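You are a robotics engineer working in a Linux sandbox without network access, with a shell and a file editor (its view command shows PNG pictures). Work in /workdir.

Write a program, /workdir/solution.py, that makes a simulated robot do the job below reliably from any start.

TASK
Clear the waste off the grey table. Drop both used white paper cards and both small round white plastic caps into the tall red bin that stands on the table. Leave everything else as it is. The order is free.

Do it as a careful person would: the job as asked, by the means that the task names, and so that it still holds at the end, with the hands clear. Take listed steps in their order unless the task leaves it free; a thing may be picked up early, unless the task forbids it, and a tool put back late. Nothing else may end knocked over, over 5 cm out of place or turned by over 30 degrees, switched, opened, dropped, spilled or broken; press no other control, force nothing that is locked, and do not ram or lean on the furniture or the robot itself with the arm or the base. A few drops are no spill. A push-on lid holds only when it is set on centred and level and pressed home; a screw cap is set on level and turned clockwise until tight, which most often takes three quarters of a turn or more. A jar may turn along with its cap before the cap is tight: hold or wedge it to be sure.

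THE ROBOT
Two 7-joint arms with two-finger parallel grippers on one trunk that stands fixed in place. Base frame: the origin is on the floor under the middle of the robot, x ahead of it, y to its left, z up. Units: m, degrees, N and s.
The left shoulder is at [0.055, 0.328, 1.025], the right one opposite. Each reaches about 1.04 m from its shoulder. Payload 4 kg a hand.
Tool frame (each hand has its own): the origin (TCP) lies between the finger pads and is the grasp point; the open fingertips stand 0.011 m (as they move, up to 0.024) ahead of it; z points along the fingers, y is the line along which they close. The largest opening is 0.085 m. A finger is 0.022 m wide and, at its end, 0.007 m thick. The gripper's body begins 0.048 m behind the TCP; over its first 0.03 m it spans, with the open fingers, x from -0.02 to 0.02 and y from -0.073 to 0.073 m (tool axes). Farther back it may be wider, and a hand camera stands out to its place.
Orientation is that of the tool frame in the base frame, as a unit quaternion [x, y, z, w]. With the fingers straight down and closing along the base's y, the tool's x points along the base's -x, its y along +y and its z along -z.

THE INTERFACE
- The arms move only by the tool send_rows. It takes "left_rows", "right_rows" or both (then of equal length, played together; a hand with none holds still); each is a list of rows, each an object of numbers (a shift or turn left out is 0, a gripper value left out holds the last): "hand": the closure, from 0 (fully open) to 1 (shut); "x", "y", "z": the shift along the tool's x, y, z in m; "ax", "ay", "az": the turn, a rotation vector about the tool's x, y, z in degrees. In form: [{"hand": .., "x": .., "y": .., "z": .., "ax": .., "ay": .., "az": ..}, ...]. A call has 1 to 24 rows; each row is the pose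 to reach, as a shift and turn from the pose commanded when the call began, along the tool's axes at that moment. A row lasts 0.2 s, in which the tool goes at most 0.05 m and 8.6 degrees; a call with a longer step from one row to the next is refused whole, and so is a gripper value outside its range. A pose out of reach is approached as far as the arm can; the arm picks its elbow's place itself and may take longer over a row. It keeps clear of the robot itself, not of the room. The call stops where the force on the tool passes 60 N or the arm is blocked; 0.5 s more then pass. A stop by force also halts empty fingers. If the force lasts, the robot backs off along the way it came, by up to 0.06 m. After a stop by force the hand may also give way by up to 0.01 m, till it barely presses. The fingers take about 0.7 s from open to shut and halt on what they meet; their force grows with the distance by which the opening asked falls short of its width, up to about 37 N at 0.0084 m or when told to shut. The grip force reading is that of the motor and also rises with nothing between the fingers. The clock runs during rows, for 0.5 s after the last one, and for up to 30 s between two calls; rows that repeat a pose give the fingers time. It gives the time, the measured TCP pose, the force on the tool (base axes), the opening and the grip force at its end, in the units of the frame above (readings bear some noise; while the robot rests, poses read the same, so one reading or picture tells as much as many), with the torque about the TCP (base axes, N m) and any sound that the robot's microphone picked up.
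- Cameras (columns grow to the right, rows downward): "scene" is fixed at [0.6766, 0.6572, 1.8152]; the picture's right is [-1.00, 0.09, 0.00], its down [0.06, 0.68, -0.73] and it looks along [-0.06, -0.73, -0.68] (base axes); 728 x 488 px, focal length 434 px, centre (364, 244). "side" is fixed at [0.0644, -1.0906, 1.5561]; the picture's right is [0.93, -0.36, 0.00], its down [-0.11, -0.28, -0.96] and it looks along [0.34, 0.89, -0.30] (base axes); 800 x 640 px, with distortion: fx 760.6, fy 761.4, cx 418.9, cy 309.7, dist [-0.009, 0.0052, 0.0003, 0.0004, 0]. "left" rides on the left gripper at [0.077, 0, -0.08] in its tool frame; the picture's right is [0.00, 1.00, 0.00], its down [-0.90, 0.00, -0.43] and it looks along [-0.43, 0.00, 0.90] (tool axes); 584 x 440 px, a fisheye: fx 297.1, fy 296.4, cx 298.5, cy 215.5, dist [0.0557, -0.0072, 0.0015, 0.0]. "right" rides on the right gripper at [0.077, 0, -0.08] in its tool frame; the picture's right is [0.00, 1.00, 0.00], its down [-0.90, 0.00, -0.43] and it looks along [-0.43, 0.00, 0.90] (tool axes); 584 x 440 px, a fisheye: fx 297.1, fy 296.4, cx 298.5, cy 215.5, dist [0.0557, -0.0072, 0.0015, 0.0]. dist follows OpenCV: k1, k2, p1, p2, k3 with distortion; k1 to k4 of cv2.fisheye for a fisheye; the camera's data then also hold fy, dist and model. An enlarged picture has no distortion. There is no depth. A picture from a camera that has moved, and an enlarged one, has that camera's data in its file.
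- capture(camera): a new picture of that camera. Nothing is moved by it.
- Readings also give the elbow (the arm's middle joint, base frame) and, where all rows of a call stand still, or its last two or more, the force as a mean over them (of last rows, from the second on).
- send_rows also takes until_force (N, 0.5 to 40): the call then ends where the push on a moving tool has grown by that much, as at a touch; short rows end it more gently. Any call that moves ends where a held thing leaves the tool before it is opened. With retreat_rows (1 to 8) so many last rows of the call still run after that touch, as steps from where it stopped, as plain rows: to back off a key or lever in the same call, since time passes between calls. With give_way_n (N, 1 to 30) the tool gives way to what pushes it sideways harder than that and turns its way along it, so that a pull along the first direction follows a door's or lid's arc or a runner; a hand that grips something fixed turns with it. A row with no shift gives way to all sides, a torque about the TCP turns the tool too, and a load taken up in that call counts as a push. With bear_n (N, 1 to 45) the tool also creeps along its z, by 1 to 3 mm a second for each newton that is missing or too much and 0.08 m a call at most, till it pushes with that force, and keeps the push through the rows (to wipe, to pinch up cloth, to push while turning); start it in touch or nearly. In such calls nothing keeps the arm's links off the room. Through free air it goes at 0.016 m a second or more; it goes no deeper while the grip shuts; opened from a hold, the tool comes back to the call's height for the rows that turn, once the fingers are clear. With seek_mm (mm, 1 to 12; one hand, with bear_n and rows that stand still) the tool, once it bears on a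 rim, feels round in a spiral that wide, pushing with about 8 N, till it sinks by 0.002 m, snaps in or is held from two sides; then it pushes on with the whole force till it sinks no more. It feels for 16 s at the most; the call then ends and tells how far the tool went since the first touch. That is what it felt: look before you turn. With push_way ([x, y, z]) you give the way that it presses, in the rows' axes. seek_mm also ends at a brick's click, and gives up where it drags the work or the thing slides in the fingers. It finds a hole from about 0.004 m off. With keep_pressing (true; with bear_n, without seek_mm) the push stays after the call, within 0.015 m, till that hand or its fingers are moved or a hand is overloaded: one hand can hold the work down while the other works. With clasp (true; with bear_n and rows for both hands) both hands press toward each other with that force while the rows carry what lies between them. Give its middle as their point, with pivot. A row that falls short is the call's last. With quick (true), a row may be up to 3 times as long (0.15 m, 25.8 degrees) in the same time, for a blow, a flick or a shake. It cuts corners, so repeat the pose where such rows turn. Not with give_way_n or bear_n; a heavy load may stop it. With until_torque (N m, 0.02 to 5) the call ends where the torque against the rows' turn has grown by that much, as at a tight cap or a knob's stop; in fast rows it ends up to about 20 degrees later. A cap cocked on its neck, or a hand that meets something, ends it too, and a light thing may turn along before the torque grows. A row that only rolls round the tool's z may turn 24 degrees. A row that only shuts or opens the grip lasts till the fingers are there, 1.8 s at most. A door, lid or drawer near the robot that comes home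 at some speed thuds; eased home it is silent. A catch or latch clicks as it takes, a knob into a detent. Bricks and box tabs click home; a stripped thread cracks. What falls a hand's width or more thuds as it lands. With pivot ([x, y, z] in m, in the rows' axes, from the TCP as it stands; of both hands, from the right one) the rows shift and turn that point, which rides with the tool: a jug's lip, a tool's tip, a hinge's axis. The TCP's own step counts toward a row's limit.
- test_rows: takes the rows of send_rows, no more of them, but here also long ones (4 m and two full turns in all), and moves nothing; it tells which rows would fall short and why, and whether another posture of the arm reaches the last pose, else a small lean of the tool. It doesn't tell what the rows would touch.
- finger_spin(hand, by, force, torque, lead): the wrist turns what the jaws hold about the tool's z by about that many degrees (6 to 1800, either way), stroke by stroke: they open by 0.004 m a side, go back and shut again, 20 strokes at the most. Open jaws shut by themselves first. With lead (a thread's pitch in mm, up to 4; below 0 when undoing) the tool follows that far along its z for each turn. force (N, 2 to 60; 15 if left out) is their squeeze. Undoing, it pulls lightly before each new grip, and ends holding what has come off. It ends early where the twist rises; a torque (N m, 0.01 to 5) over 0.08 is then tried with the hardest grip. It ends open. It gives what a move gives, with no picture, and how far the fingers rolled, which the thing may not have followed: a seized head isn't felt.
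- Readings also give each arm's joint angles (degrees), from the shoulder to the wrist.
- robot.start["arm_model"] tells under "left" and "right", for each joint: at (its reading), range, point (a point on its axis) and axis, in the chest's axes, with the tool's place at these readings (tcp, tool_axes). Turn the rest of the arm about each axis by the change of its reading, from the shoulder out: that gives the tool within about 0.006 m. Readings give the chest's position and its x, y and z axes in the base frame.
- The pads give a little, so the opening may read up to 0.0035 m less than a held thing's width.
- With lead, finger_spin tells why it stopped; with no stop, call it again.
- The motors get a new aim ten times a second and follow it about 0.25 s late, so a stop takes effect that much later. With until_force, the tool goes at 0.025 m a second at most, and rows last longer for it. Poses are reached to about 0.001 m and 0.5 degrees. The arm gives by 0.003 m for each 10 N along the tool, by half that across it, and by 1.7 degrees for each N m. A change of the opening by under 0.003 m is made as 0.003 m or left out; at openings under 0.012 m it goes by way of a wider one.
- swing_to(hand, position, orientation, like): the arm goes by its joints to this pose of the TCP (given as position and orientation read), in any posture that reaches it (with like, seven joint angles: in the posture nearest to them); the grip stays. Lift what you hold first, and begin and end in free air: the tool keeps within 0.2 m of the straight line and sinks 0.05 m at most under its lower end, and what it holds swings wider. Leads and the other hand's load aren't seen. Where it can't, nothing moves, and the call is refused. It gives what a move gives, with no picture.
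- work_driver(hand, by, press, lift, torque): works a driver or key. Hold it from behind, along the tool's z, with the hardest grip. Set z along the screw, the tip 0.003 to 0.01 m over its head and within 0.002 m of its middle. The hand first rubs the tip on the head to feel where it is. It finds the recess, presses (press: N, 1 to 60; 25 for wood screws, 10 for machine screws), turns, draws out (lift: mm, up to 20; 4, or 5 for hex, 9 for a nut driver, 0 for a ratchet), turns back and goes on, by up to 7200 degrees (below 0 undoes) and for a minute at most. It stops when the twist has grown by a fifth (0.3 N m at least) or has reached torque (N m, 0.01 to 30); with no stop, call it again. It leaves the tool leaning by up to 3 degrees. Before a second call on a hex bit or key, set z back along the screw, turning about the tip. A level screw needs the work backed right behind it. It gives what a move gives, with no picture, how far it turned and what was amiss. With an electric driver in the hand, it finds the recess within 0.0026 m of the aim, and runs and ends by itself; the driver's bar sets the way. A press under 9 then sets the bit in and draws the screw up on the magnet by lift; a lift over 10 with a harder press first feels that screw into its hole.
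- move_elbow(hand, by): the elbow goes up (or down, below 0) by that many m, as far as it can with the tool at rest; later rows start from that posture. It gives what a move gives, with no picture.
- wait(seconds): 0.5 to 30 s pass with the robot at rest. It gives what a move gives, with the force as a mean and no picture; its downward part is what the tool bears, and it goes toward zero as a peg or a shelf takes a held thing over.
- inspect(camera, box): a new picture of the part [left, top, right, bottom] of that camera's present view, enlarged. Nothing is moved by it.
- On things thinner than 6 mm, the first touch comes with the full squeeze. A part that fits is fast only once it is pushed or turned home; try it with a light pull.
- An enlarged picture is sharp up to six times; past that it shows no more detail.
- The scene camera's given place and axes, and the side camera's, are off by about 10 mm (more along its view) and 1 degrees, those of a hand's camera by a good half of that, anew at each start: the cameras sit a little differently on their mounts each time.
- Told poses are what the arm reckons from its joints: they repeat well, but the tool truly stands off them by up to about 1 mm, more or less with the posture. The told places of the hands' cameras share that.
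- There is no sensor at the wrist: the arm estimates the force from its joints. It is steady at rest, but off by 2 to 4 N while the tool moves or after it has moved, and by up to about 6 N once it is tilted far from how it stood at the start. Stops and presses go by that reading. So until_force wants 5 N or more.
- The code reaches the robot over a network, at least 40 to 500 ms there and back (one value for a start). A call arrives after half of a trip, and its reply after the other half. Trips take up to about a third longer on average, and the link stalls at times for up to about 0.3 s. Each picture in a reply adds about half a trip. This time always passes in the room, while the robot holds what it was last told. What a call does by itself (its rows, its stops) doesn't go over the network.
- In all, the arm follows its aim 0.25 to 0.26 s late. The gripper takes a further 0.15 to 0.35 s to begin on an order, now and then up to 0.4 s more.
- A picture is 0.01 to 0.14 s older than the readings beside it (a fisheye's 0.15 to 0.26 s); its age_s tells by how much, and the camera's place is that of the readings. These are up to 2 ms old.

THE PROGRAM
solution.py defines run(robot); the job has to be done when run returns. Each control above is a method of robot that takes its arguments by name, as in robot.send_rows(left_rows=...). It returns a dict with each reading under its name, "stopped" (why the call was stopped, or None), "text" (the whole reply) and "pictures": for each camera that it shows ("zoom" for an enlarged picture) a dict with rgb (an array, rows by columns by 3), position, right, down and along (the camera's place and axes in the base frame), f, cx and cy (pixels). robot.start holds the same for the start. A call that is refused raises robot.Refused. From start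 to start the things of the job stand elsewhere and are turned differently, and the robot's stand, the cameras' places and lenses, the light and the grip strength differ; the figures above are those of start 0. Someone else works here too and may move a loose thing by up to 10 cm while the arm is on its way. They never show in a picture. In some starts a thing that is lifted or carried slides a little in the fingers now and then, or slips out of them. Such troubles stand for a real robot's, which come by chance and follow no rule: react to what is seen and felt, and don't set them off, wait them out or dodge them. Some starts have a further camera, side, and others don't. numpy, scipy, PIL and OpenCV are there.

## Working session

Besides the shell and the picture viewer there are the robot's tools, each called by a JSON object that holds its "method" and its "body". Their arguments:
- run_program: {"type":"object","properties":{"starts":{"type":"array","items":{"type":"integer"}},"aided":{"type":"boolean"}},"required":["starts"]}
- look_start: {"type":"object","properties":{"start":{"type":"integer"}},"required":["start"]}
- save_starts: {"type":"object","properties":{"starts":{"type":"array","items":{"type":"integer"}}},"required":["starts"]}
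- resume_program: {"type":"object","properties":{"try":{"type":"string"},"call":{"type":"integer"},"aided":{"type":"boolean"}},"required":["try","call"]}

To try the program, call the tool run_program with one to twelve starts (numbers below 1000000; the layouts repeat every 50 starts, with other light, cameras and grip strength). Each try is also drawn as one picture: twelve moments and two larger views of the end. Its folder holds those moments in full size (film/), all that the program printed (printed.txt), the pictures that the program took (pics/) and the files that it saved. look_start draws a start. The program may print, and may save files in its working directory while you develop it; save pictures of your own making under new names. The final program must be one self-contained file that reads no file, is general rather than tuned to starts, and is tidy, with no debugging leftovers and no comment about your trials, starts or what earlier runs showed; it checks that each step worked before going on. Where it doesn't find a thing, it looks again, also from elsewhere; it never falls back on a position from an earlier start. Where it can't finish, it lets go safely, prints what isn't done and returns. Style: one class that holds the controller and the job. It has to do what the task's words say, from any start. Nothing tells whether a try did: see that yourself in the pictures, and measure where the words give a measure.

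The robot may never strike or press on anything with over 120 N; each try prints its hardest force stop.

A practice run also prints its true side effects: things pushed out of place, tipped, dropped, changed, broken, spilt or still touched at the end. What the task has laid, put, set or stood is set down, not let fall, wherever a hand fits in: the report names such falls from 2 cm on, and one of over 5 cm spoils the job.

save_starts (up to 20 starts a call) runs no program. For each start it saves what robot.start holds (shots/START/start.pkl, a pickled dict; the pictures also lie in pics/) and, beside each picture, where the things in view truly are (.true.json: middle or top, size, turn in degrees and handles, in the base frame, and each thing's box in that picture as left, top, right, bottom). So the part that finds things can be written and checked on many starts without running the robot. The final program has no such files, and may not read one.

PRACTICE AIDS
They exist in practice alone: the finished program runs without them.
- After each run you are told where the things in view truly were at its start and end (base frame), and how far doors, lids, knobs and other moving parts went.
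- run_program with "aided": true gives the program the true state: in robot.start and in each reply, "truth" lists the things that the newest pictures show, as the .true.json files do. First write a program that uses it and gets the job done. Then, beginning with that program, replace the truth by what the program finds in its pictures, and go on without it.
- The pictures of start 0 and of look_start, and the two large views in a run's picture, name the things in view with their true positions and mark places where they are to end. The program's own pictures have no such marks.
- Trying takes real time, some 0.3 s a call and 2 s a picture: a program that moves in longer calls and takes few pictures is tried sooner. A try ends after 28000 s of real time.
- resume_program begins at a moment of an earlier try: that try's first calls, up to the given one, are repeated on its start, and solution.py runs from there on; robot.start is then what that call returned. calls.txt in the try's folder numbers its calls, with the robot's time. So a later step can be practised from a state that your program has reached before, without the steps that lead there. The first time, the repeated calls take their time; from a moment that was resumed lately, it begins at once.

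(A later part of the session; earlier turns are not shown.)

```bash
cd /workdir && cat parts/e_seeing.py parts/f_cards.py
```

```text
    # ------------------------------------------------------------------ pictures

    def add_view(self, camera, picture):
        """Keeps a picture, with the mask of what the robot's own arms leave free of it."""
        view = dict(picture, camera=camera, told={k: picture[k] for k in ("position", "right", "down", "along")})
        view["tool"] = self.pose(camera) if camera in self.arms else None
        self.remount(view)
        view["free"] = self.free_mask(view, {h: (self.joints(h), self.reading[h + "_opening"]) for h in self.arms})
        view["log"] = np.log(cv2.GaussianBlur(picture["rgb"].astype(np.float32), (0, 0), 0.7) + 8)
        view["red"] = self.red_mask(view)
        view["outline"] = self.bin_outline(view)
        view["edges"] = self.edge_pixels(view)
        view["white"] = white = view["log"].min(-1)
        blank = np.ones(white.shape, np.uint8)
        blank[tuple(view["edges"][0].astype(int).T[::-1])] = 0
        view["off edge"] = cv2.distanceTransform(blank, cv2.DIST_L2, 3)
        self.views.append(view)
        return view

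    def remount(self, view, correction=None):
        """Corrects a hand camera's told place by a shift and a turn in the tool's axes."""
        if view["tool"] is not None:
            correction = self.mounts[view["camera"]] if correction is None else correction
            axes = view["tool"][1]
            turn = Rotation.from_rotvec(axes @ correction[3:]).as_matrix()
            view.update({k: turn @ unit(view["told"][k]) for k in ("right", "down", "along")},
                        position=view["told"]["position"] + axes @ correction[:3])

    def free_mask(self, view, postures):
        rows, columns = view["rgb"].shape[:2]
        directions = rays(view, np.stack(np.meshgrid(np.arange(2, columns, 4), np.arange(2, rows, 4)), -1))
        free = directions @ view["along"] > np.cos(1.0)
        for hand, (q, opening) in postures.items():
            centres, radii, _ = self.balls(hand, q, opening)
            foot = np.linspace([*self.arms[hand]["points"][0, :2], 0.76], self.arms[hand]["points"][0], 4)
            radii = np.append(radii, [0.05] * 4) + (0.004 if view["tool"] is not None else 0.02)
            free &= unblocked(directions, np.vstack([centres[0], foot]) - view["position"], radii)
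        if view["tool"] is not None:
            free[-len(free) // 12:] = False
        down = np.minimum(directions[..., 2:], -1e-3)
        low = view["position"] + directions * (0.72 - view["position"][2]) / down
        free &= (np.abs(low[..., 0] - 0.03) > 0.16) | (np.abs(low[..., 1]) > 0.49)
        return cv2.resize(free.astype(np.uint8), (columns, rows), interpolation=cv2.INTER_NEAREST)

    @staticmethod
    def red_mask(view):
        log = view["log"]
        red = (log[..., 0] - np.maximum(log[..., 1], log[..., 2]) > 0.5) & (view["rgb"][..., 0] > 20)
        return cv2.morphologyEx(red.astype(np.uint8), cv2.MORPH_OPEN, np.ones((3, 3), np.uint8))

    @staticmethod
    def edge_pixels(view):
        """Pixels on edges of brightness or tint, however faint, with a one-pixel step along each edge."""
        log = view["log"]
        layers = (cv2.GaussianBlur(log.mean(-1), (0, 0), 0.8), cv2.GaussianBlur(log[..., 1] - log[..., 0], (0, 0), 1.8))
        slopes = np.array([[cv2.Sobel(layer, cv2.CV_32F, 1 - d, d) for d in (0, 1)] for layer in layers])
        size = np.hypot(slopes[:, 0], slopes[:, 1])
        grain = np.median(size.reshape(2, -1), axis=1)[:, None, None, None]
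        slopes = slopes / grain
        dx, dy = np.where(size[0] / grain[0, 0] > 0.8 * size[1] / grain[1, 0], slopes[0], slopes[1])
        edges = cv2.Canny(*(np.clip(100 * d, -32000, 32000).astype(np.int16) for d in (dx, dy)), 200, 330,
                          L2gradient=True)
        kernel = np.ones((7, 7), np.uint8)
        v, u = np.nonzero((edges > 0) & (cv2.erode(view["free"], kernel) > cv2.dilate(view["red"], kernel)))
        xx, xy, yy = (cv2.GaussianBlur(m, (0, 0), 1.5)[v, u] for m in (dx * dx, dx * dy, dy * dy))
        across = 0.5 * np.arctan2(2 * xy, xx - yy)
        return np.column_stack([u, v]).astype(float), np.column_stack([-np.sin(across), np.cos(across)])

    @staticmethod
    def edges_on_level(view, height):
        """A view's edges as if they lay at that height: places, directions and lengths."""
        pixels, steps = view["edges"]
        steep = rays(view, pixels)[:, 2] < -0.25
        places = on_level(view, pixels[steep], height)
        along = on_level(view, pixels[steep] + steps[steep], height) - places
        return places, unit(along), np.linalg.norm(along, axis=1)

    # ------------------------------------------------------------------ the table

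    def line_votes(self, views, height, angle, offsets):
        """Length of edge seen along each of the lines that lie at these offsets in the direction of the angle."""
        normal, step, total = heading(angle), offsets[1] - offsets[0], np.zeros(len(offsets))
        for view in views:
            places, along, lengths = view["on level"]
            fits = np.abs(along @ normal) < 0.12
            votes = np.histogram(places[fits] @ normal, np.append(offsets, offsets[-1] + step) - step / 2,
                                 weights=np.minimum(lengths[fits], 0.003))[0]
            sharp = ndimage.uniform_filter1d(votes, 3) * 3
            ridge = np.maximum(sharp - ndimage.uniform_filter1d(sharp, 21), 0)
            slack = 0.025 if view["tool"] is None else 0.5 * self.aim_doubt[view["camera"]]
            widened = ndimage.maximum_filter1d(ridge, 2 * int(slack / step) + 1)
            total += (0.3 if view["tool"] is None else 1.0) * (widened + ridge) / 2
        return total

    def fit_table(self, views, height):
        """Finds the table's front edge, the longest straight line between the robot and the bin, and its ends."""
        foot = self.bin["foot"]
        for view in views:
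            places, along, lengths = self.edges_on_level(view, height)
            near = np.linalg.norm(places - foot, axis=1) < 1.0
            view["on level"] = places[near], along[near], lengths[near]
        toward = np.arctan2(foot[1], foot[0])
        best = (0.0, 0.0, 0.0)
        for angle in toward + np.radians(np.arange(-40, 40.1, 0.5)):
            offsets = foot @ heading(angle) - np.arange(TABLE_DEPTH - BIN_HALF_FOOT + 0.05, BIN_HALF_FOOT, -0.002)
            votes = self.line_votes(views, height, angle, offsets)
            best = max(best, (votes.max(), angle, offsets[votes.argmax()]))
        length, angle, offset = best
        axes = turn_about(2, angle)
        for view in views:
            inward = view["on level"][0] @ axes[:, 0] - offset
            view["on level"] = [part[(inward > 0) & (inward < TABLE_DEPTH)] for part in view["on level"]]
        offsets = foot @ axes[:, 1] - np.arange(TABLE_LENGTH - 0.1, 0.1, -0.004)
        votes = sum(self.line_votes(views, height, angle + np.pi / 2, offsets + shift) ** 0.5
                    for shift in (0, TABLE_LENGTH))
        ends = offsets[votes.argmax()] + np.array([0, TABLE_LENGTH])
        if votes.max() < 1.0:
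            ends = foot @ axes[:, 1] + np.array([-0.52, 0.52]) * TABLE_LENGTH
        self.table = {"axes": axes, "origin": offset * axes[:, 0] + height * UP, "ends": ends}
        return length

    def refine_edge(self, views):
        """Fits the table's front edge closely to the edge pixels that lie along it."""
        places, along, lengths = (np.concatenate(parts) for parts in
                                  zip(*(self.edges_on_level(view, self.table["origin"][2]) for view in views)))
        for reach in (0.007, 0.004, 0.003):
            u, v, _ = self.on_table(places).T
            near = (np.abs(u) < reach) & (np.abs(along @ self.table["axes"][:, 0]) < 0.15) & (lengths < 0.002)
            if near.sum() < 100 or v[near].std() < 0.05:
                return
            slope, shift = np.polyfit(v[near], u[near], 1, w=1 / lengths[near])
            self.table["origin"] = self.from_table([shift, 0, 0])
            self.table["axes"] = self.table["axes"] @ turn_about(2, -slope)

    # ------------------------------------------------------------------ the bin

    @staticmethod
    def bin_outline(view):
        """Pixels along the border of the big red shape in a view, but for those where it only fades; or None."""
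        redness = cv2.blur(view["log"][..., 0] - view["log"][..., 1:].max(-1), (3, 3))
        redness -= np.median(redness[view["red"] == 0])
        labels = cv2.connectedComponents(view["red"] | (redness > 0.35))[1]
        areas = np.bincount(labels[view["red"] > 0], minlength=1)
        if areas.max() < 2500:
            return None
        shape = np.isin(labels, np.flatnonzero(areas > max(1500, 0.1 * areas.max()))).astype(np.uint8)
        shape &= cv2.erode(shape, None) | view["red"]
        border = np.vstack(cv2.findContours(shape, cv2.RETR_EXTERNAL, cv2.CHAIN_APPROX_NONE)[0])[::6, 0]
        kernel = np.ones((9, 9), np.uint8)
        sharp = cv2.erode(view["free"], kernel, borderValue=0) & (cv2.erode(redness, kernel) < 0.18)
        border = border[sharp[border[:, 1], border[:, 0]] > 0]
        return border if len(border) > 15 else None

    def bin_misses(self, guess, origins, directions):
        """By how much each sight line passes the bin (x, y, z, yaw) by; below 0 if it cuts through it."""
        turn = turn_about(2, guess[3])
        o, d = (origins - guess[:3]) @ turn, directions @ turn

        def outside(t):
            p = o + t[:, None] * d
            half = BIN_HALF_FOOT + (BIN_HALF_TOP - BIN_HALF_FOOT) * p[:, 2] / BIN_HEIGHT - BIN_CORNER
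            a, b = np.abs(p[:, 0]) - half, np.abs(p[:, 1]) - half
            side = np.hypot(np.maximum(a, 0), np.maximum(b, 0)) + np.minimum(np.maximum(a, b), 0) - BIN_CORNER
            return np.maximum(side, np.maximum(-p[:, 2], p[:, 2] - BIN_HEIGHT))

        near, far = np.zeros(len(o)), np.full(len(o), 3.0)
        for _ in range(20):
            middle = (near + far) / 2
            rising = outside(middle + 1e-4) > outside(middle)
            near, far = np.where(rising, near, middle), np.where(rising, middle, far)
        return outside(near)

    def fit_bin(self, views, guesses, height=None):
        """The bin (x, y, z, yaw) that best fits the red outlines, and the share of them that it explains.

        Each view may be aimed a little differently from how it is told, a fixed camera most of all.
        """
        views = [v for v in views if v["outline"] is not None]
        if not views:
            return None, 0.0
        outlines = [rays(v, v["outline"]) for v in views]
        owner = np.concatenate([np.full(len(o), i) for i, o in enumerate(outlines)])
        directions = np.vstack(outlines)
        origins, right, down = (np.array([v[k] for v in views])[owner] for k in ("position", "right", "down"))
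        doubt = np.array([0.009 if v["tool"] is None else self.aim_doubt[v["camera"]] for v in views])
        weight = np.sqrt(np.minimum(25 / np.bincount(owner), 1))[owner]

        def misses(x):
            aim = (x[4:].reshape(-1, 2) * doubt[:, None])[owner]
            return self.bin_misses(x[:4], origins, directions + aim[:, :1] * right + aim[:, 1:] * down) / 0.005

        def misfit(x, anchor):
            m = misses(x)
            soft = np.where(m < 0, -1.0, 8.0 if height is None else 1.5)
            m = soft * np.sqrt(np.log1p((m / soft) ** 2))
            level = (x[2] - anchor[2]) / 0.2 if height is None else (x[2] - height) / 0.0005
            return np.concatenate([m * weight, x[4:], (x[[0, 1, 3]] - anchor[[0, 1, 3]]) / [0.2, 0.2, 1], [level]])

        fits = [optimize.least_squares(misfit, np.append(g, np.zeros(2 * len(views))), args=(np.array(g),),
                                       x_scale="jac", max_nfev=25) for g in guesses]
        best = min(fits, key=lambda fit: fit.cost).x
        return best[:4], np.mean(np.abs(misses(best)) < 1.5)

    def find_bin(self, views):
        """A first fit of the bin, from where the sight lines to the red shapes come together."""
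        guesses = []
        for view in views:
            if view["outline"] is not None and (view["tool"] is None or not guesses):
                outline = rays(view, view["outline"])
                middle = unit(outline.mean(0))
                width = np.arccos(np.clip(outline @ middle, -1, 1)).mean()
                foot = view["position"] + middle * 0.21 / np.tan(width) - UP * 0.55 * BIN_HEIGHT
                guesses += [[*foot, yaw] for yaw in (0.0, 0.52, 1.05)]
        return self.fit_bin(views, guesses) if guesses else (None, 0.0)

    # ------------------------------------------------------------------ finding the cards

    def past_bin(self, eyes, points):
        """Which sight lines from the eyes to the points pass the bin by."""
        turn = turn_about(2, self.bin["yaw"])
        a, b = (eyes - self.bin["foot"]) @ turn, (points - self.bin["foot"]) @ turn
        slope = (BIN_HALF_TOP - BIN_HALF_FOOT) / BIN_HEIGHT
        faces = np.array([(1, 0, -slope), (-1, 0, -slope), (0, 1, -slope), (0, -1, -slope), (0, 0, 1)]).T
        limits = [BIN_HALF_FOOT + 0.003] * 4 + [BIN_HEIGHT + 0.003]
        a, b = a @ faces - limits, b @ faces - limits
        crossing = a / np.where(np.abs(a - b) < 1e-9, 1e-9, a - b)
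        enter, leave = np.where(a > 0, crossing, 0).max(-1), np.where(b > 0, crossing, 1).min(-1)
        return ((a > 0) & (b > 0)).any(-1) | (enter > leave)

    def look_at(self, view, layer, points):
        """A layer of the view at base-frame points, and whether the robot and the bin leave them in sight."""
        pixels, inside = project(view, points)
        clear = inside & (sample(view["free"], pixels) > 0) & self.past_bin(view["position"], points)
        return sample(view[layer], pixels), clear

    def table_grid(self, step, height=0.0, rim=0.0):
        right, left = self.table["ends"]
        u, v = np.arange(-rim, TABLE_DEPTH + rim, step), np.arange(right - rim, left + rim, step)
        return self.from_table(np.stack(np.broadcast_arrays(u[:, None], v, height), -1))

    def level_map(self, view, layer, step, height, rim):
        """A layer of the view laid out over the table at that height, blank where hidden, with its grid."""
        def laid_out(grid):
            values, clear = self.look_at(view, layer, grid)
            return np.where(clear & (unit(grid - view["position"])[..., 2] < -0.25), values, np.nan), grid

        coarse, grid = laid_out(self.table_grid(8 * step, height, rim))
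        rows, columns = (8 * np.flatnonzero(ndimage.binary_dilation(np.isfinite(coarse).any(axis))) for axis in (1, 0))
        if not len(rows):
            return coarse, grid
        return laid_out(self.table_grid(step, height, rim)[rows[0]:rows[-1] + 8, columns[0]:columns[-1] + 8])

    def find_cards(self, view, height=0.0):
        """The cards in a view: bright rectangles of a card's size on the table's level."""
        step, pad = 0.003, 28
        white, grid = self.level_map(view, "white", step, height + CARD_THICKNESS, 0.1)
        closed = cv2.morphologyEx(np.nan_to_num(white), cv2.MORPH_CLOSE, np.ones((4, 4), np.uint8))
        rows, columns = white.shape
        white = np.pad(cv2.blur(closed, (2, 2)) + 0 * white, pad, constant_values=np.nan)
        border, normals = card_border(4, 2)
        yaws = np.radians(np.arange(0, 180, 6))
        scores = np.zeros((len(yaws), rows, columns), np.float32)
        for score, yaw in zip(scores, yaws):
            inner, outer = (np.round((border + s * normals) @ turn_about(2, yaw).T / step).astype(int) + pad
                            for s in (-0.008, 0.008))
            for (i, j, _), (k, m, _) in zip(inner, outer):
                contrast = white[i:i + rows, j:j + columns] - white[k:k + rows, m:m + columns]
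                score += np.nan_to_num(np.clip(contrast / 0.12 - 1, -1, 1), copy=False)
        best, cards = cv2.blur(scores.max(0), (3, 3)), []
        for _ in range(5):
            i, j = np.unravel_index(best.argmax(), best.shape)
            if best[i, j] < 4:
                break
            cv2.circle(best, (int(j), int(i)), 10, 0, -1)
            around = scores[:, max(i - 1, 0):i + 2, max(j - 1, 0):j + 2].mean((1, 2))
            yaw = yaws[ndimage.uniform_filter1d(around, 3, mode="wrap").argmax()] + self.table_yaw()
            card = self.fit_card(view, grid[i, j], yaw)
            if card and all(np.linalg.norm(card["at"] - other["at"]) > 0.015 for other in cards):
                cards.append(card)
        return cards

    def fit_card(self, view, centre, yaw):
        """Fits a card's outline to the edges near a guess; None unless they bear it out."""
        border, normals = card_border(14, 8)
        half = (border * normals).sum(1)
        scale, height = 1.0, centre[2]
        for reach in (0.012, 0.007, 0.005):
            turn = turn_about(2, yaw)
            places, outward = centre + scale * border @ turn.T, normals @ turn.T
            pixel = np.linalg.norm(on_level(view, project(view, places)[0] + 0.5, height) - places, axis=1).mean() * 1.4
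            steps = np.linspace(1, -1, 49) * max(reach, 3.5 * pixel)
            white, clear = self.look_at(view, "white", places[:, None] + steps[:, None] * outward[:, None])
            rising = np.maximum.accumulate(np.exp(white), axis=1)
            ground, paper = rising[:, 4], rising[:, -1]
            good = clear.all(1) & (paper > 1.12 * ground)
            if good.sum() < 16:
                return None
            level = np.clip((rising - ground[:, None]) / np.maximum(paper - ground, 1)[:, None], 0, 1)
            offset = steps[-1] + np.clip((level - 0.5) * 4 + 0.5, 0, 1)[:, 1:].sum(1) * (steps[0] - steps[1])
            edge = places + offset[:, None] * outward
            system = np.column_stack([outward[:, :2], np.cross(places - centre, outward)[:, 2], half])
            prior = np.diag([0.01, 0.01, 0.002, 0.02 if self.height_doubt > 0.004 else 0.2])
            weight = good.astype(float)
            for _ in range(5):
                change = np.linalg.lstsq(np.vstack([system * weight[:, None], prior]),
                                         np.append(offset * weight, [0, 0, 0, (1 - scale) * prior[3, 3]]), rcond=None)[0]
                miss = offset - system @ change
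                weight = good / np.sqrt(1 + (miss / (0.0005 + 0.4 * pixel)) ** 2)
            centre, yaw, scale = centre + [*change[:2], 0], yaw + change[2], scale + change[3]
        fits = good & (np.abs(miss) < 0.0008 + 0.6 * pixel)
        x, y = product(np.linspace(-0.85, 0.85, 12) * CARD_HALF[0], np.linspace(-0.85, 0.85, 8) * CARD_HALF[1])
        face, seen = self.look_at(view, "white", centre + np.column_stack([x, y, 0 * x]) @ turn_about(2, yaw).T)
        blank = face[seen] > np.log(np.median(paper[good] + ground[good]) / 2)
        sides = [fits[normals @ n > 0.5].sum() for n in ((1, 0, 0), (-1, 0, 0), (0, 1, 0), (0, -1, 0))]
        fitting = fits.sum() / max(clear.all(1).sum(), 1)
        if (fits.sum() < 18 or fitting < 0.62 or abs(scale - 1) > 0.03 + 4 * self.height_doubt
                or max(sides[:2]) < 4 or max(sides[2:]) < 5 or seen.sum() < 20 or blank.mean() < 0.7):
            return None
        merit = fits.mean() * np.interp(fitting, (0.7, 0.9), (0.1, 1)) * np.interp(blank.mean(), (0.7, 0.9), (0.1, 1))
        return {"kind": "card", "at": centre, "yaw": yaw, "view": view, "pixels": project(view, edge[fits])[0],
                "normals": normals[fits], "pixel": pixel, "merit": merit}

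    def calibrate(self, sightings):
        """Fits the hand cameras' mounts and the table's height to the card edges seen from several places."""
        for tolerance in (0.03, 0.004):
            cards, owner = [], []
            for seen in sightings:
                same = [i for i, c in enumerate(cards) if np.linalg.norm(c[:2] - seen["at"][:2]) < tolerance
                        and abs(wrap(c[2] - seen["yaw"], np.pi)) < 0.02 + 4 * tolerance]
                if not same:
                    cards.append(np.array([*seen["at"][:2], seen["yaw"]]))
                owner.append(same[0] if same else len(cards) - 1)
            index = np.concatenate([np.full(len(s["pixels"]), i) for i, s in enumerate(sightings)])
            told = [dict(s["view"], **s["view"]["told"]) for s in sightings]
            directions = np.vstack([rays(view, s["pixels"]) for view, s in zip(told, sightings)])
            normals = np.vstack([s["normals"] * np.sign(np.cos(s["yaw"] - cards[i][2])) for s, i in zip(sightings, owner)])
            eyes, tools, left, pixel, owner = (np.array(values)[index] for values in (
                [v["position"] for v in told], [v["tool"][1] for v in told], [v["camera"] == "left" for v in told],
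                [s["pixel"] for s in sightings], owner))
            spread = np.array(2 * (3 * [0.005] + 3 * [0.009]) + [0.0005 if self.felt else 0.05, 0.5])
            anchor = np.append(np.zeros(12), [self.table["origin"][2], 0])

            def misfit(x):
                mount = np.einsum("nij,nkj->nki", tools, np.where(left[:, None], x[:6], x[6:12]).reshape(-1, 2, 3))
                eye, d = eyes + mount[:, 0], directions + np.cross(mount[:, 1], directions)
                card = x[14:].reshape(-1, 3)[owner]
                offset = (eye + d * ((x[12] + CARD_THICKNESS - eye[:, 2]) / d[:, 2])[:, None])[:, :2] - card[:, :2]
                outward = np.einsum("nij,nj->ni", turn_about(2, card[:, 2]), normals)[:, :2]
                miss = (offset * outward).sum(1) - np.abs(normals[:, :2]) @ CARD_HALF - x[13] * pixel
                miss /= 0.0006 + 0.3 * pixel
                return np.append(0.35 * np.sign(miss) * np.sqrt(np.log1p(miss ** 2 / 4) * 4), (x[:14] - anchor) / spread)

            start = np.concatenate([self.mounts["left"], self.mounts["right"], anchor[12:], np.ravel(cards)])
            fit = optimize.least_squares(misfit, start, x_scale="jac", max_nfev=40)
            doubt = np.sqrt(np.diag(np.linalg.inv(fit.jac.T @ fit.jac + np.eye(len(start)))))
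            self.mounts = {"left": fit.x[:6], "right": fit.x[6:12]}
            self.aim_doubt = {hand: 0.003 + 2 * doubt[i:i + 2].max() for hand, i in (("left", 0), ("right", 6))}
            if not self.felt:
                self.table["origin"][2], self.height_doubt = fit.x[12], doubt[12]
            for view in self.views:
                self.remount(view)
            for seen in sightings:
                self.place_card(seen)

    def place_card(self, seen):
        """Works a sighting's place out anew from its edge pixels."""
        edge = on_level(seen["view"], seen["pixels"], self.table["origin"][2] + CARD_THICKNESS)
        seen["at"] = np.array([*seen["at"][:2], edge[0, 2]])
        for _ in range(2):
            outward = seen["normals"] @ turn_about(2, seen["yaw"]).T
            offset = ((edge - seen["at"]) * outward).sum(1) - np.abs(seen["normals"][:, :2]) @ CARD_HALF
            system = np.column_stack([outward[:, :2], np.cross(edge - seen["at"], outward)[:, 2]])
            change = np.linalg.lstsq(system, offset, rcond=None)[0]
            seen["at"], seen["yaw"] = seen["at"] + [*change[:2], 0], seen["yaw"] + change[2]

    def table_yaw(self):
        return np.arctan2(self.table["axes"][1, 0], self.table["axes"][0, 0])
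```

```bash
cd /workdir && cat parts/g_things.py
```

```text
    # ------------------------------------------------------------------ finding the caps

    def find_caps(self, view):
        """The caps in a view: thin bright rings of the size of a cap's rim, at its height."""
        step, pad = 0.0015, 18
        white, grid = self.level_map(view, "white", step, CAP_HEIGHT, 0.02)
        rows, columns = white.shape
        white = np.pad(white, pad, constant_values=np.nan)
        crest = cv2.dilate(white, cv2.getStructuringElement(cv2.MORPH_CROSS, (3, 3)))
        score = np.zeros((rows, columns), np.float32)
        for way in heading(np.arange(20) * np.pi / 10):
            rim, inner, outer = (layer[i:i + rows, j:j + columns] for layer, radius in
                                 ((crest, CAP_RIM), (white, CAP_RIM - 0.0045), (white, CAP_RIM + 0.006))
                                 for i, j, _ in [np.round(way * radius / step).astype(int) + pad])
            for weight, beside in ((0.65, inner), (0.35, outer)):
                score += weight / 20 * np.nan_to_num(np.clip((rim - beside) / 0.06 - 1, -1, 1))
        caps = []
        for _ in range(6):
            i, j = np.unravel_index(score.argmax(), score.shape)
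            if score[i, j] < 0.2:
                break
            cv2.circle(score, (int(j), int(i)), 16, 0, -1)
            caps.append(self.fit_cap(view, grid[i, j]))
        return [cap for cap in caps if cap]

    def fit_cap(self, view, centre):
        """Fits a cap's rim to the bright crest near a guess; None unless the picture bears it out."""
        ways = heading(np.arange(36) * np.pi / 18)
        pixel = 1.4 * np.linalg.norm(on_level(view, project(view, centre)[0] + 0.5, centre[2]) - centre)
        steps, radius = np.linspace(-0.005, 0.005, 41), CAP_RIM
        for reach in (0.003, 0.002):
            white, clear = self.look_at(view, "white", centre + (radius + steps)[:, None, None] * ways)
            rise = white[8:-4] - 0.75 * white[:-12] - 0.25 * white[12:]
            rise[np.abs(steps[8:-4]) > reach] = -1
            top = rise.argmax(0) + 8
            contrast = white[top, np.arange(36)] - white[:8].min(0)
            good = clear.all(0) & (contrast > 0.06) & (np.abs(steps[top]) < reach - 1e-4)
            if good.sum() < 14:
                return None
            system, weight = np.column_stack([ways[:, :2], np.ones(36)]), good.astype(float)
            for _ in range(5):
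                change = np.linalg.lstsq(system * weight[:, None], steps[top] * weight, rcond=None)[0]
                miss = steps[top] - system @ change
                weight = good / np.sqrt(1 + (miss / (0.0002 + 0.25 * pixel)) ** 2)
            centre, radius = centre + [*change[:2], 0], radius + change[2]
        fits, visible = (good & (np.abs(miss) < 0.0004 + 0.3 * pixel)).sum(), clear.all(0).sum()
        inside, rim, around = (np.median(self.look_at(view, "log", centre + r * ways)[0], 0)
                               for r in (0.008, radius, 0.034))
        if (fits < max(18, 0.66 * visible) or abs(radius - CAP_RIM) > 0.001 + 0.9 * pixel or pixel > 0.003
                or (rim - around).mean() < -0.2 or (rim - inside).mean() < 0.04 or np.ptp(inside - around) > 0.18):
            return None
        return {"kind": "cap", "at": centre - CAP_HEIGHT * UP, "axis": UP, "pixel": pixel,
                "middle": (project(view, centre)[0], CAP_HEIGHT), "merit": fits / 36}

    def find_toppled_caps(self, view):
        """The caps in a view that lie on their side or upside down: outlines are tried wherever edges crowd."""
        slope = np.hypot(*(cv2.Sobel(view["white"], cv2.CV_32F, 1 - d, d, scale=0.125) for d in (0, 1)))
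        (u, v), along = view["edges"][0].astype(int).T, view["edges"][1]
        distances = []
        for way in heading(np.arange(12) * np.pi / 12)[:, :2]:
            blank, alike = np.ones(slope.shape, np.uint8), (np.abs(along @ way) > 0.94) & (slope[v, u] > 0.012)
            blank[v[alike], u[alike]] = 0
            distances.append(cv2.distanceTransform(blank, cv2.DIST_L2, 3))
        view = dict(view, steep=np.clip(slope / 0.025 - 1, 0, 1), distances=np.vstack(distances))
        steep, grid = self.level_map(view, "steep", 0.002, CAP_RADIUS, 0.0)
        crowd = cv2.GaussianBlur(np.nan_to_num(steep), (0, 0), 8)
        peaks = (crowd == ndimage.maximum_filter(crowd, 13)) & (crowd > 0.04) & np.isfinite(steep)
        places = grid[peaks][np.argsort(-crowd[peaks])]
        places = places[self.past_tall_things(view["position"], places, -0.005)]
        places = places[cKDTree(np.vstack([self.fixed_points, -UP])).query(places)[0] > 0.01]
        return [cap for cap in (self.fit_toppled_cap(view, place) for place in places[:25]) if cap]

    def cap_match(self, view, middles, axes, slack):
        """How well each cap's visible border lies on edges that run its way, with none just outside it: up to 1."""
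        toward = view["position"] - middles
        across = unit(np.cross(axes, toward))[:, None]
        angle = np.radians(np.append(np.arange(0, 360, 15), np.arange(-75, 76, 15)))[:, None]
        end = np.sign((toward * axes).sum(1))[:, None, None] * np.where(np.arange(len(angle)) < 24, 1, -1)[:, None]
        axes = axes[:, None]
        radial = np.cos(angle) * np.cross(across, axes) + np.sin(angle) * across
        points = middles[:, None] + end * axes * CAP_HEIGHT / 2 + np.where(end > 0, CAP_RIM, CAP_RADIUS) * radial
        pixels = project(view, points)[0]
        along = project(view, points + 1e-4 * np.cross(axes, radial))[0] - pixels
        layer = np.round(np.arctan2(along[..., 1], along[..., 0]) * 12 / np.pi)[..., None] % 12 * [0, len(view["free"])]
        reach = 1.0 + slack * view["f"] / np.linalg.norm(toward[0])
        on, outside = (np.clip(2 - 1.4 * sample(view["distances"], p + layer) / reach, 0, 1)
                       for p in (pixels, project(view, points + 0.009 * radial)[0]))
        clear = sample(view["free"], pixels) > 0
        return (clear * (on - 0.8 * outside)).sum(1) / np.maximum(clear.sum(1), 28)

    def fit_toppled_cap(self, view, place):
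        """The cap near a place, however it lies, or None unless the picture bears one out."""
        x, y, yaw = product(*[np.linspace(-0.012, 0.012, 7)] * 2, np.radians(np.arange(-40, 360, 20)))
        tried = np.column_stack([x, y, yaw, (yaw < 0) * np.sign(yaw + 0.5)])
        for slack in (0.002, 0.001, 0.0005):
            upright = tried[:, 3:]
            heights = np.where(upright, CAP_HEIGHT / 2, CAP_RADIUS - 0.002)
            lines = place + tried[:, :3] * [1, 1, 0] - view["position"]
            middles = view["position"] + lines * (self.table["origin"][2] + heights - view["position"][2]) / lines[:, 2:]
            axes = np.where(upright, upright * UP, unit(heading(tried[:, 2]) - 0.16 * UP))
            match = self.cap_match(view, middles, axes, slack)
            if match.max() < 0.3:
                return None
            best = np.argsort(-match)[:6]
            tried = np.repeat(tried[best], 50, 0) + self.random.normal(size=(300, 4)) * slack * [0.8, 0.8, 60, 0]
        middle, axis, height, match = middles[best[0]], axes[best[0]], heights[best[0], 0], match[best[0]]
        if match < 0.63:
            return None
        return {"kind": "cap", "at": middle - height * UP, "axis": axis,
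                "pixel": np.linalg.norm(middle - view["position"]) / view["f"],
                "middle": (project(view, middle)[0], height), "merit": np.interp(match, (0.63, 0.85), (0.25, 0.6))}

    # ------------------------------------------------------------------ finding what else stands on the table

    def circle_votes(self, views, grid, radius, height):
        """For each place of the grid, how much edge the views show on a level circle above it."""
        corner, step = self.on_table(grid[0, 0]), np.linalg.norm(grid[1, 0] - grid[0, 0])
        sectors = np.zeros((12,) + grid.shape[:2], np.float32)
        for view in views:
            places, along, lengths = self.edges_on_level(view, self.table["origin"][2] + height)
            votes = np.zeros_like(sectors)
            for inward in (np.cross(UP, along), np.cross(along, UP)):
                i, j = np.round((self.on_table(places + radius * inward) - corner)[:, :2].T / step).astype(int)
                k = np.floor(np.arctan2(inward[:, 1], inward[:, 0]) * 6 / np.pi).astype(int) % 12
                inside = (i >= 0) & (i < grid.shape[0]) & (j >= 0) & (j < grid.shape[1])
                np.add.at(votes, (k[inside], i[inside], j[inside]), np.minimum(lengths[inside], 0.003))
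            sectors += np.clip(9 * ndimage.uniform_filter(votes, (1, 3, 3)) / (0.25 * radius), 0, 1)
        return ndimage.gaussian_filter(np.sqrt(sectors).mean(0) ** 2, 1)

    def find_bottle(self, views):
        """The foot of the bottle, a round body under a red top, or None."""
        grid = self.table_grid(0.003)
        top, red_votes = grid + UP * (BOTTLE_HEIGHT - 0.006), np.zeros(grid.shape[:2])
        for view in views:
            red, clear = self.look_at(view, "red", top)
            disc, wide = (cv2.blur(red.astype(np.float32), (size, size)) for size in (9, 23))
            red_votes += clear * (1.3 * (disc - wide) - 0.5 * (1 - disc))
        body = sum(self.circle_votes(views, grid, BOTTLE_RADIUS, height) for height in (0.003, 0.125))
        total = (red_votes + np.minimum(body, 3 * red_votes)) * (self.bin_distance(top) > 0.025)
        best = np.unravel_index(total.argmax(), total.shape)
        return grid[best] if total.max() > 1.5 else None

    def find_jug(self, views):
        """The foot of the clear jug, where the circles of its rim and its bottom gather most edge, or None."""
        grid = self.table_grid(0.003)
        total = self.circle_votes(views, grid, JUG_RADIUS, JUG_HEIGHT) + self.circle_votes(views, grid, JUG_FOOT, 0.002)
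        total *= self.bin_distance(grid + 0.05 * UP) > JUG_FOOT
        best = np.unravel_index(total.argmax(), total.shape)
        return grid[best] if total.max() > 1.5 else None

    def find_handle(self, views, foot):
        """The directions in which the jug's handle may stand out."""
        ways = heading(np.arange(72) * np.pi / 36)
        bar = np.array([(0.075, 0.125), (0.088, 0.12)] + [(JUG_HANDLE, z) for z in (0.1, 0.08, 0.06, 0.045)])
        points = foot + bar[:, :1, None] * ways + bar[:, 1:, None] * UP
        hits, looks = np.zeros(points.shape[:2]), np.zeros(points.shape[:2])
        for view in views:
            near, clear = self.look_at(view, "off edge", points)
            reach = 0.009 * view["f"] / np.linalg.norm(points - view["position"], axis=-1)
            for share in (0.0, 0.5, 1.0):
                passing = on_level(view, project(view, points)[0], foot[2] + share * JUG_HEIGHT)
                clear &= np.linalg.norm((passing - foot)[..., :2], axis=-1) > JUG_FOOT + 0.012 * share + 0.01
            hits, looks = hits + clear * (near < reach), looks + clear
        share = ndimage.uniform_filter1d((hits.sum(0) + 1.5) / (looks.sum(0) + 3), 3, mode="wrap")
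        return ways[share > min(share.max() - 0.06, 0.8)]

    def find_clutter(self, views):
        """Points on the low things that stand on the table besides the waste, and above what is still unseen."""
        grid = np.stack([self.table_grid(0.005, height) for height in (0.008, 0.025, 0.042, 0.059, 0.076)])
        hits, looks = np.zeros(grid.shape[:-1]), np.zeros(grid.shape[:-1])
        other = self.bin_distance(grid[0]) > 0.025
        for centre, _, radii in self.tall_things:
            other &= np.linalg.norm((grid[0] - centre)[..., :2], axis=-1) > max(radii) + 0.018
        for view in views:
            white, clear = self.look_at(view, "white", grid)
            if clear[0].any():
                pixels = project(view, grid)[0]
                steep, sunk = (sample(cv2.morphologyEx(view["white"], kind, np.ones((size, size), np.uint8)), pixels)
                               for kind, size in ((cv2.MORPH_GRADIENT, 5), (cv2.MORPH_BLACKHAT, 45)))
                dark = white < np.median(white[0][clear[0]]) - 0.25
                hits, looks = hits + clear * ((steep > 0.35) | dark & (sunk > 0.6)), looks + clear
            for seen in (seen for seen in view["seen"] if seen["merit"] > 0.35):
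                other &= self.waste_distance(seen, grid[0]) > 0.012
        solid = (hits >= 2) & (hits > 0.78 * looks)
        solid[0] = ndimage.binary_opening(solid[0] & other & (self.on_table(grid[0])[..., 0] > 0.02), np.ones((2, 2)))
        for level in range(1, len(solid)):
            solid[level] &= ndimage.binary_dilation(solid[level - 1])
        unseen = ndimage.binary_opening(other & (looks[0] < 2), np.ones((7, 7)))
        return np.vstack([grid[solid], grid[2::2, ::3, ::3][:, unseen[::3, ::3]].reshape(-1, 3)])

    @staticmethod
    def cap_top(cap):
        """How high a cap stands, flat or on its side."""
        return CAP_HEIGHT if abs(cap["axis"][2]) > 0.5 else CAP_RADIUS + CAP_RIM + 0.002

    @staticmethod
    def waste_distance(thing, points):
        """Level distance from points to a card or a cap."""
        if thing["kind"] == "cap":
            return np.linalg.norm((points - thing["at"])[..., :2], axis=-1) - CAP_RADIUS
        return box_distance(((points - thing["at"]) @ turn_about(2, thing["yaw"]))[..., :2], -CARD_HALF, CARD_HALF)

    def map_obstacles(self):
        """Works out from all the close views where the things stand that have to be left alone."""
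        views = [v for v in self.views if v["tool"] is not None]
        bottle, jug = self.find_bottle(views), self.find_jug(views)
        self.tall_things = [(foot, *shape) for foot, shape in ((bottle, BOTTLE_SHAPE), (jug, JUG_SHAPE)) if foot is not None]
        points = []
        if jug is not None:
            ways = self.find_handle(views, jug)
            bars = [(JUG_HANDLE + 0.003, z) for z in np.arange(0.035, 0.13, 0.015)] + [(0.075, 0.127), (-0.07, 0.142)]
            points = [jug + out * ways + z * UP for out, z in bars]
        self.fixed_points = np.vstack(points + [self.find_clutter(views)])
        self.avoid()
        return bottle is not None and jug is not None

    def avoid(self, but=None):
        """Makes the planner keep clear of the low things and of the waste, except for one piece."""
        points = [self.fixed_points]
        for thing in self.waste():
            if thing is not but and thing["kind"] == "cap":
                rim = CAP_RIM * heading(np.arange(12) * np.pi / 6)
                points.append(thing["at"] + rim + (self.cap_top(thing) - 0.005) * UP)
            elif thing is not but:
                points.append(thing["at"] + card_border(8, 5)[0] @ turn_about(2, thing["yaw"]).T - 0.012 * UP)
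        points = np.vstack(points)
        self.low_things = cKDTree(points) if len(points) else None
```

```bash
cd /workdir && cat parts/h_survey.py
```

```text
    # ------------------------------------------------------------------ surveying

    def look(self, hand):
        self.call("wait", seconds=0.5)
        view = self.add_view(hand, self.call("capture", camera=hand)["pictures"][hand])
        if self.surveyed:
            self.find_waste(view)
            self.note(view)
        return view

    def find_waste(self, view):
        """Lists the cards and caps that a view shows; while the table's height is in doubt, tries other heights."""
        cards = self.find_cards(view)
        for height in (-0.03, -0.06, 0.03):
            if self.height_doubt > 0.01 and not any(card["merit"] > 0.7 for card in cards):
                cards = self.find_cards(view, height)
        caps = self.find_caps(view)
        for cap in self.find_toppled_caps(view) if self.surveyed else []:
            if all(np.linalg.norm(cap["at"] - other["at"]) > 0.03 for other in caps):
                caps.append(cap)
        view["seen"], view["level"] = cards + caps, self.table["origin"][2]

    def note(self, view):
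        """Brings the list of the waste on the table up to date with a view."""
        fresh = [seen for seen in view["seen"] if -0.01 < self.on_table(seen["at"])[0] < TABLE_DEPTH - 0.02
                 and self.past_tall_things(view["position"], seen["at"][None], -0.01)[0]]
        for thing in self.things:
            same = [s for s in fresh if s["kind"] == thing["kind"] and np.linalg.norm(s["at"] - thing["at"]) < 0.025]
            if same:
                fresh = [s for s in fresh if s is not same[0]]
                if same[0]["pixel"] / same[0]["merit"] ** 2 < 1.3 * thing["pixel"] / thing["merit"] ** 2:
                    thing.update(same[0])
                thing["belief"] = min(thing["belief"] + same[0]["merit"], 2)
            else:
                ring = thing["at"] + (0.03 if thing["kind"] == "cap" else 0.06) * heading(np.arange(8) * np.pi / 4)
                if (self.look_at(view, "white", ring)[1] & self.past_tall_things(view["position"], ring)).all():
                    thing["belief"] -= np.clip((0.7 - np.linalg.norm(view["position"] - thing["at"])) / 0.4, 0, 1)
        things = [t for t in self.things if t["belief"] > 0] + [dict(s, belief=s["merit"]) for s in fresh]
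        self.things = [t for t in things if t["belief"] >= 0.7
                       or not any(o["belief"] > t["belief"] and self.waste_distance(o, t["at"]) < 0.015 for o in things)]

    def waste(self):
        """The cards and caps that have been seen well enough to count on."""
        return [thing for thing in self.things if thing["belief"] >= 0.7]

    def missing(self):
        """The kinds of waste of which a piece is neither in the bin nor known on the table."""
        return [kind for kind, count in self.binned.items()
                if count + sum(thing["kind"] == kind for thing in self.waste()) < PIECES]

    def past_tall_things(self, eyes, points, margin=0.005):
        """Which sight lines from the eyes to the points pass the bottle and the jug by."""
        line = eyes - points
        clear = np.ones(line.shape[:-1], bool)
        for centre, heights, radii in self.tall_things:
            for height in np.linspace(0.1, 0.9, 5) * heights[-1]:
                passing = points + line * (centre[2] + height - points[..., 2:]) / line[..., 2:]
                clear &= np.linalg.norm((passing - centre)[..., :2], axis=-1) > np.interp(height, heights, radii) + margin
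        return clear

    def camera_on_tool(self, hand):
        """A hand's camera as a picture's data in the tool's frame."""
        view = next(v for v in self.views if v["camera"] == hand)
        position, axes = view["tool"]
        return dict(view, position=(view["position"] - position) @ axes,
                    **{k: view[k] @ axes for k in ("right", "down", "along")})

    def sight(self, hand, positions, frames, points):
        """How well a hand's camera, with the fingers shut, sees the points from each tool pose: 0 to 1."""
        camera, fingers = self.camera_on_tool(hand), np.array(HAND_BALLS + finger_balls(0.0))
        local = (points - positions[:, None]) @ frames
        eyes = (positions + frames @ camera["position"])[:, None]
        directions = unit(local - camera["position"])
        seen = project(camera, local)[1] & (directions @ camera["along"] > np.cos(0.9)) & self.past_bin(eyes, points)
        seen[seen] = unblocked(directions[seen], fingers[:, :3] - camera["position"], fingers[:, 3] + 0.006)
        seen &= self.past_tall_things(eyes, points)
        line = eyes - points
        span = np.linalg.norm(line, axis=-1)
        return seen * np.clip((0.85 - span ** 2 / np.maximum(line[..., 2], 0.01)) / 0.35, 0, 1)

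    def viewpoints(self, hand, count=2500):
        """Postures from which the hand's camera looks down on the table, with their tool poses."""
        right, left = self.table["ends"]
        draw = self.random.uniform
        eyes = self.from_table(draw((-0.12, right + 0.1, 0.3), (0.45, left - 0.05, 0.5), (count, 3)))
        lean, way = draw(0, 0.75, (count, 1)), heading(draw(-np.pi, np.pi, count))
        frames = tool_frame(way * np.sin(lean) - UP * np.cos(lean), heading(draw(-np.pi, np.pi, count)))
        positions = eyes - frames @ self.camera_on_tool(hand)["position"]
        q, index = self.postures(hand, positions, frames, 8)
        order = np.argsort(joint_distance(q, self.joints(hand)))
        order = order[self.limit_room(hand, q[order]) > 0.15]
        order = order[np.unique(index[order], return_index=True)[1]]
        order = order[(self.clearances(hand, q[order], 0.0) > TRAVEL_GAPS + [0, 0, 0.02, 0.02]).all(1)][:500]
        return q[order], positions[index[order]], frames[index[order]]

    def next_view(self, hand, points, weights, earlier, least_gain):
        """Goes where the camera adds most to the earlier views of the points, and looks; None if nowhere does."""
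        q, positions, frames = self.viewpoints(hand)
        if not len(q):
            return None
        gain = self.sight(hand, positions, frames, points) * weights
        for view in (v for v in earlier if v["tool"] is not None):
            had = self.sight(view["camera"], view["tool"][0][None], view["tool"][1][None], points)
            had *= self.look_at(view, "white", points)[1]
            alike = 0.5 + 0.5 * frames[:, :, 0] @ view["tool"][1][:, 0]
            gain *= 1 - had * (0.45 + 0.35 * alike[:, None])
        gain = gain.sum(1) / weights.sum()
        worth = gain / (1 + 0.2 * joint_distance(q, self.joints(hand)))
        for i in np.argsort(-worth)[:6]:
            if gain[i] > least_gain and self.travel(hand, q[i]):
                return self.look(hand)
        return None

    def update_room(self):
        """Refits the cameras' mounts, the table and the bin to all the views so far, and lists the waste anew."""
        close = [v for v in self.views if v["tool"] is not None]
        for view in close:
            if abs(view.get("level", 0.0) - self.table["origin"][2]) > 0.006:
                self.find_waste(view)
        cards = [seen for view in close for seen in view["seen"] if seen["kind"] == "card" and seen["merit"] > 0.7
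                 and (seen["pixel"] < 0.0022 or self.height_doubt < 0.01)]
        if cards:
            self.calibrate(cards)
        height = self.table["origin"][2] if cards or self.felt else None
        fit, _ = self.fit_bin(self.views, [[*self.bin["foot"], self.bin["yaw"]]], height)
        self.bin = {"foot": np.array([*fit[:2], height or fit[2]]), "yaw": fit[3]}
        self.fit_table(self.views, self.bin["foot"][2])
        self.refine_edge(close)
        self.things = []
        for view in close:
            for seen in view["seen"]:
                if seen["kind"] == "card":
                    self.place_card(seen)
                else:
                    pixel, height = seen["middle"]
                    seen["at"] = on_level(view, pixel, self.bin["foot"][2] + height) - height * UP
            self.note(view)

    def first_look(self):
        """Finds the bin and the table from afar; if need be, the hands are raised and tipped to look again."""
        for camera, picture in self.robot.start["pictures"].items():
            self.add_view(camera, picture)
        self.bin_view = next(view for view in self.views if view["camera"] == "scene")
        for _ in range(3):
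            fit, share = self.find_bin(self.views)
            if share > 0.5:
                self.bin = {"foot": fit[:3], "yaw": fit[3]}
                self.fit_table(self.views, fit[2])
                self.update_room()
                return True
            for hand in self.arms:
                position, axes = self.pose(hand)
                self.glide(hand, position + [-0.03, 0, 0.06], turn_about(1, -0.3) @ axes, until_force=10)
            for camera in self.robot.start["pictures"]:
                self.add_view(camera, self.call("capture", camera=camera)["pictures"][camera])
        return False

    def bin_moved(self):
        """Checks in the scene camera that the bin's outline is where it was, and follows the bin if it isn't."""
        self.add_view("scene", self.call("capture", camera="scene")["pictures"]["scene"])
        before, now = self.bin_view, self.views.pop()
        if now["outline"] is None or before["outline"] is None:
            self.bin_view = before if now["outline"] is None else now
            return False
        lines = before["position"] + np.linspace(0.3, 2.5, 220)[:, None, None] * rays(before, before["outline"])
        marks = lines[self.bin_distance(lines).argmin(0), np.arange(lines.shape[1])] - self.bin["foot"]

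        def match(x, y, turn):
            places = self.bin["foot"] + np.column_stack([x, y, 0 * x])[:, None] + marks @ turn_about(2, -turn)
            pixels, inside = project(now, places)
            seen = inside & (sample(now["free"], pixels) > 0)
            off = cKDTree(now["outline"]).query(pixels, distance_upper_bound=7)[0]
            return (seen * np.clip((6 - off) / 3, 0, 1)).sum(1) / np.maximum(seen.sum(1), 0.6 * len(marks))

        still = match(*np.zeros((3, 1)))[0]
        if still > 0.75:
            self.bin_view = max(before, now, key=lambda view: len(view["outline"]))
            return False
        x, y, turn = product(*[np.linspace(-0.12, 0.12, 33)] * 2, np.radians(np.arange(-42, 43, 6)))
        matches = np.concatenate([match(*part) for part in np.array_split([x, y, turn], 30, 1)]) - 0.15 * np.abs(turn)
        best = matches.argmax()
        if matches[best] < max(0.55, still + 0.2):
            return False
        self.bin = {"foot": self.bin["foot"] + [x[best], y[best], 0], "yaw": self.bin["yaw"] + turn[best]}
        for view in self.views:
            view["outline"] = None
        self.views.append(now)
        self.bin_view = now
        return True

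    def open_places(self, around, near, far):
        """Places on the table, with weights that fall off with their distance from a point."""
        points = self.table_grid(0.03).reshape(-1, 3)
        points = points[self.bin_distance(points + 0.01 * UP) > 0.01]
        return points, np.clip((far - np.linalg.norm((points - around)[:, :2], axis=1)) / (far - near), 0.02, 1)

    def survey(self, hand):
        """Looks the table over, most closely round the bin and the waste, and maps what stands on it."""
        self.set_opening(hand, 0.0)
        for count in range(14):
            points, weights = self.open_places(self.bin["foot"] - 0.1 * self.table["axes"][:, 0], 0.35, 0.65)
            for thing in self.things:
                weights *= 1 + 2 * (np.linalg.norm(points - thing["at"], axis=1) < 0.07)
            points, weights = np.vstack([points, points[::3] + 0.16 * UP]), np.append(weights, weights[::3])
            if not self.next_view(hand, points, weights, self.views, 0.004):
                break
            self.bin_moved()
            self.update_room()
            if count >= 5 and not self.missing() and self.map_obstacles():
                break
        self.map_obstacles()
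        self.surveyed = True

    def search(self, hand, around, least, most):
        """Looks at the table afresh, first round a place and then ever farther off, while a piece is missing."""
        self.set_opening(hand, 0.0)
        first = len(self.views)
        for count in range(most):
            if count >= least and not self.missing():
                break
            self.avoid()
            points, weights = self.open_places(around, 0.12 + 0.05 * count, 0.25 + 0.1 * count)
            for thing in self.things:
                if 0.2 < thing["belief"] < 0.7:
                    weights *= 1 + 8 * (np.linalg.norm(points - thing["at"], axis=1) < 0.05)
            if not self.next_view(hand, points, weights, self.views[first:], 0.002):
                break
        self.map_obstacles()

    def feel_table(self, hand):
        """Touches a bare spot of the table with the shut fingers, to learn its height."""
        spots = self.table_grid(0.04)[2:8].reshape(-1, 3)
        spots = spots[self.thing_distance(spots + 0.02 * UP) > 0.06]
        for thing in self.things:
            spots = spots[self.waste_distance(thing, spots) > 0.04]
        spots = spots[np.argsort(np.linalg.norm(spots - self.bin["foot"], axis=1))[:20]]
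        index, turn = product(np.arange(len(spots)), np.radians(np.arange(0, 360, 60)))
        path = spots[index][:, None] + UP * (finger_reach(0.0) + np.array([[0.08], [0.0]]))
        frames = np.repeat(tool_frame(-UP, heading(turn))[:, None], 2, 1)
        chosen = self.approach(hand, self.rank(hand, path, frames, 0.0, [0.02, -0.005, 0.03, 0.02], 0.0 * turn))
        if chosen is None:
            return
        hover, spot = path[chosen]
        slack = 0.008 + min(3 * self.height_doubt, 0.05)
        self.glide(hand, spot + slack * UP)
        stopped = self.glide(hand, spot - slack * UP, speed=0.01, until_force=5)
        height = self.pose(hand)[0][2] - finger_reach(0.0)
        self.glide(hand, hover)
        if stopped and abs(height - self.table["origin"][2]) < slack - 0.002:
            self.table["origin"][2], self.height_doubt, self.felt = height, 0.0005, True
            self.update_room()
            self.map_obstacles()

    def rest(self, hand):
        """Draws an arm back beside the robot, out of the other one's way."""
        side = np.sign(self.arms[hand]["points"][0, 1])
        x, y, z, turn = product((0.05, 0.15), (0.55, 0.65), (1.15, 1.25), np.radians([0, 90, 180, 270]))
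        positions, frames = np.column_stack([x, side * y, z]), tool_frame(-UP, heading(turn))
        ways = self.rank(hand, positions[:, None], frames[:, None], self.reading[hand + "_opening"],
                         TRAVEL_GAPS, np.zeros(len(x)))
        return any(self.travel(hand, q) for _, _, q in ways[:4])
```

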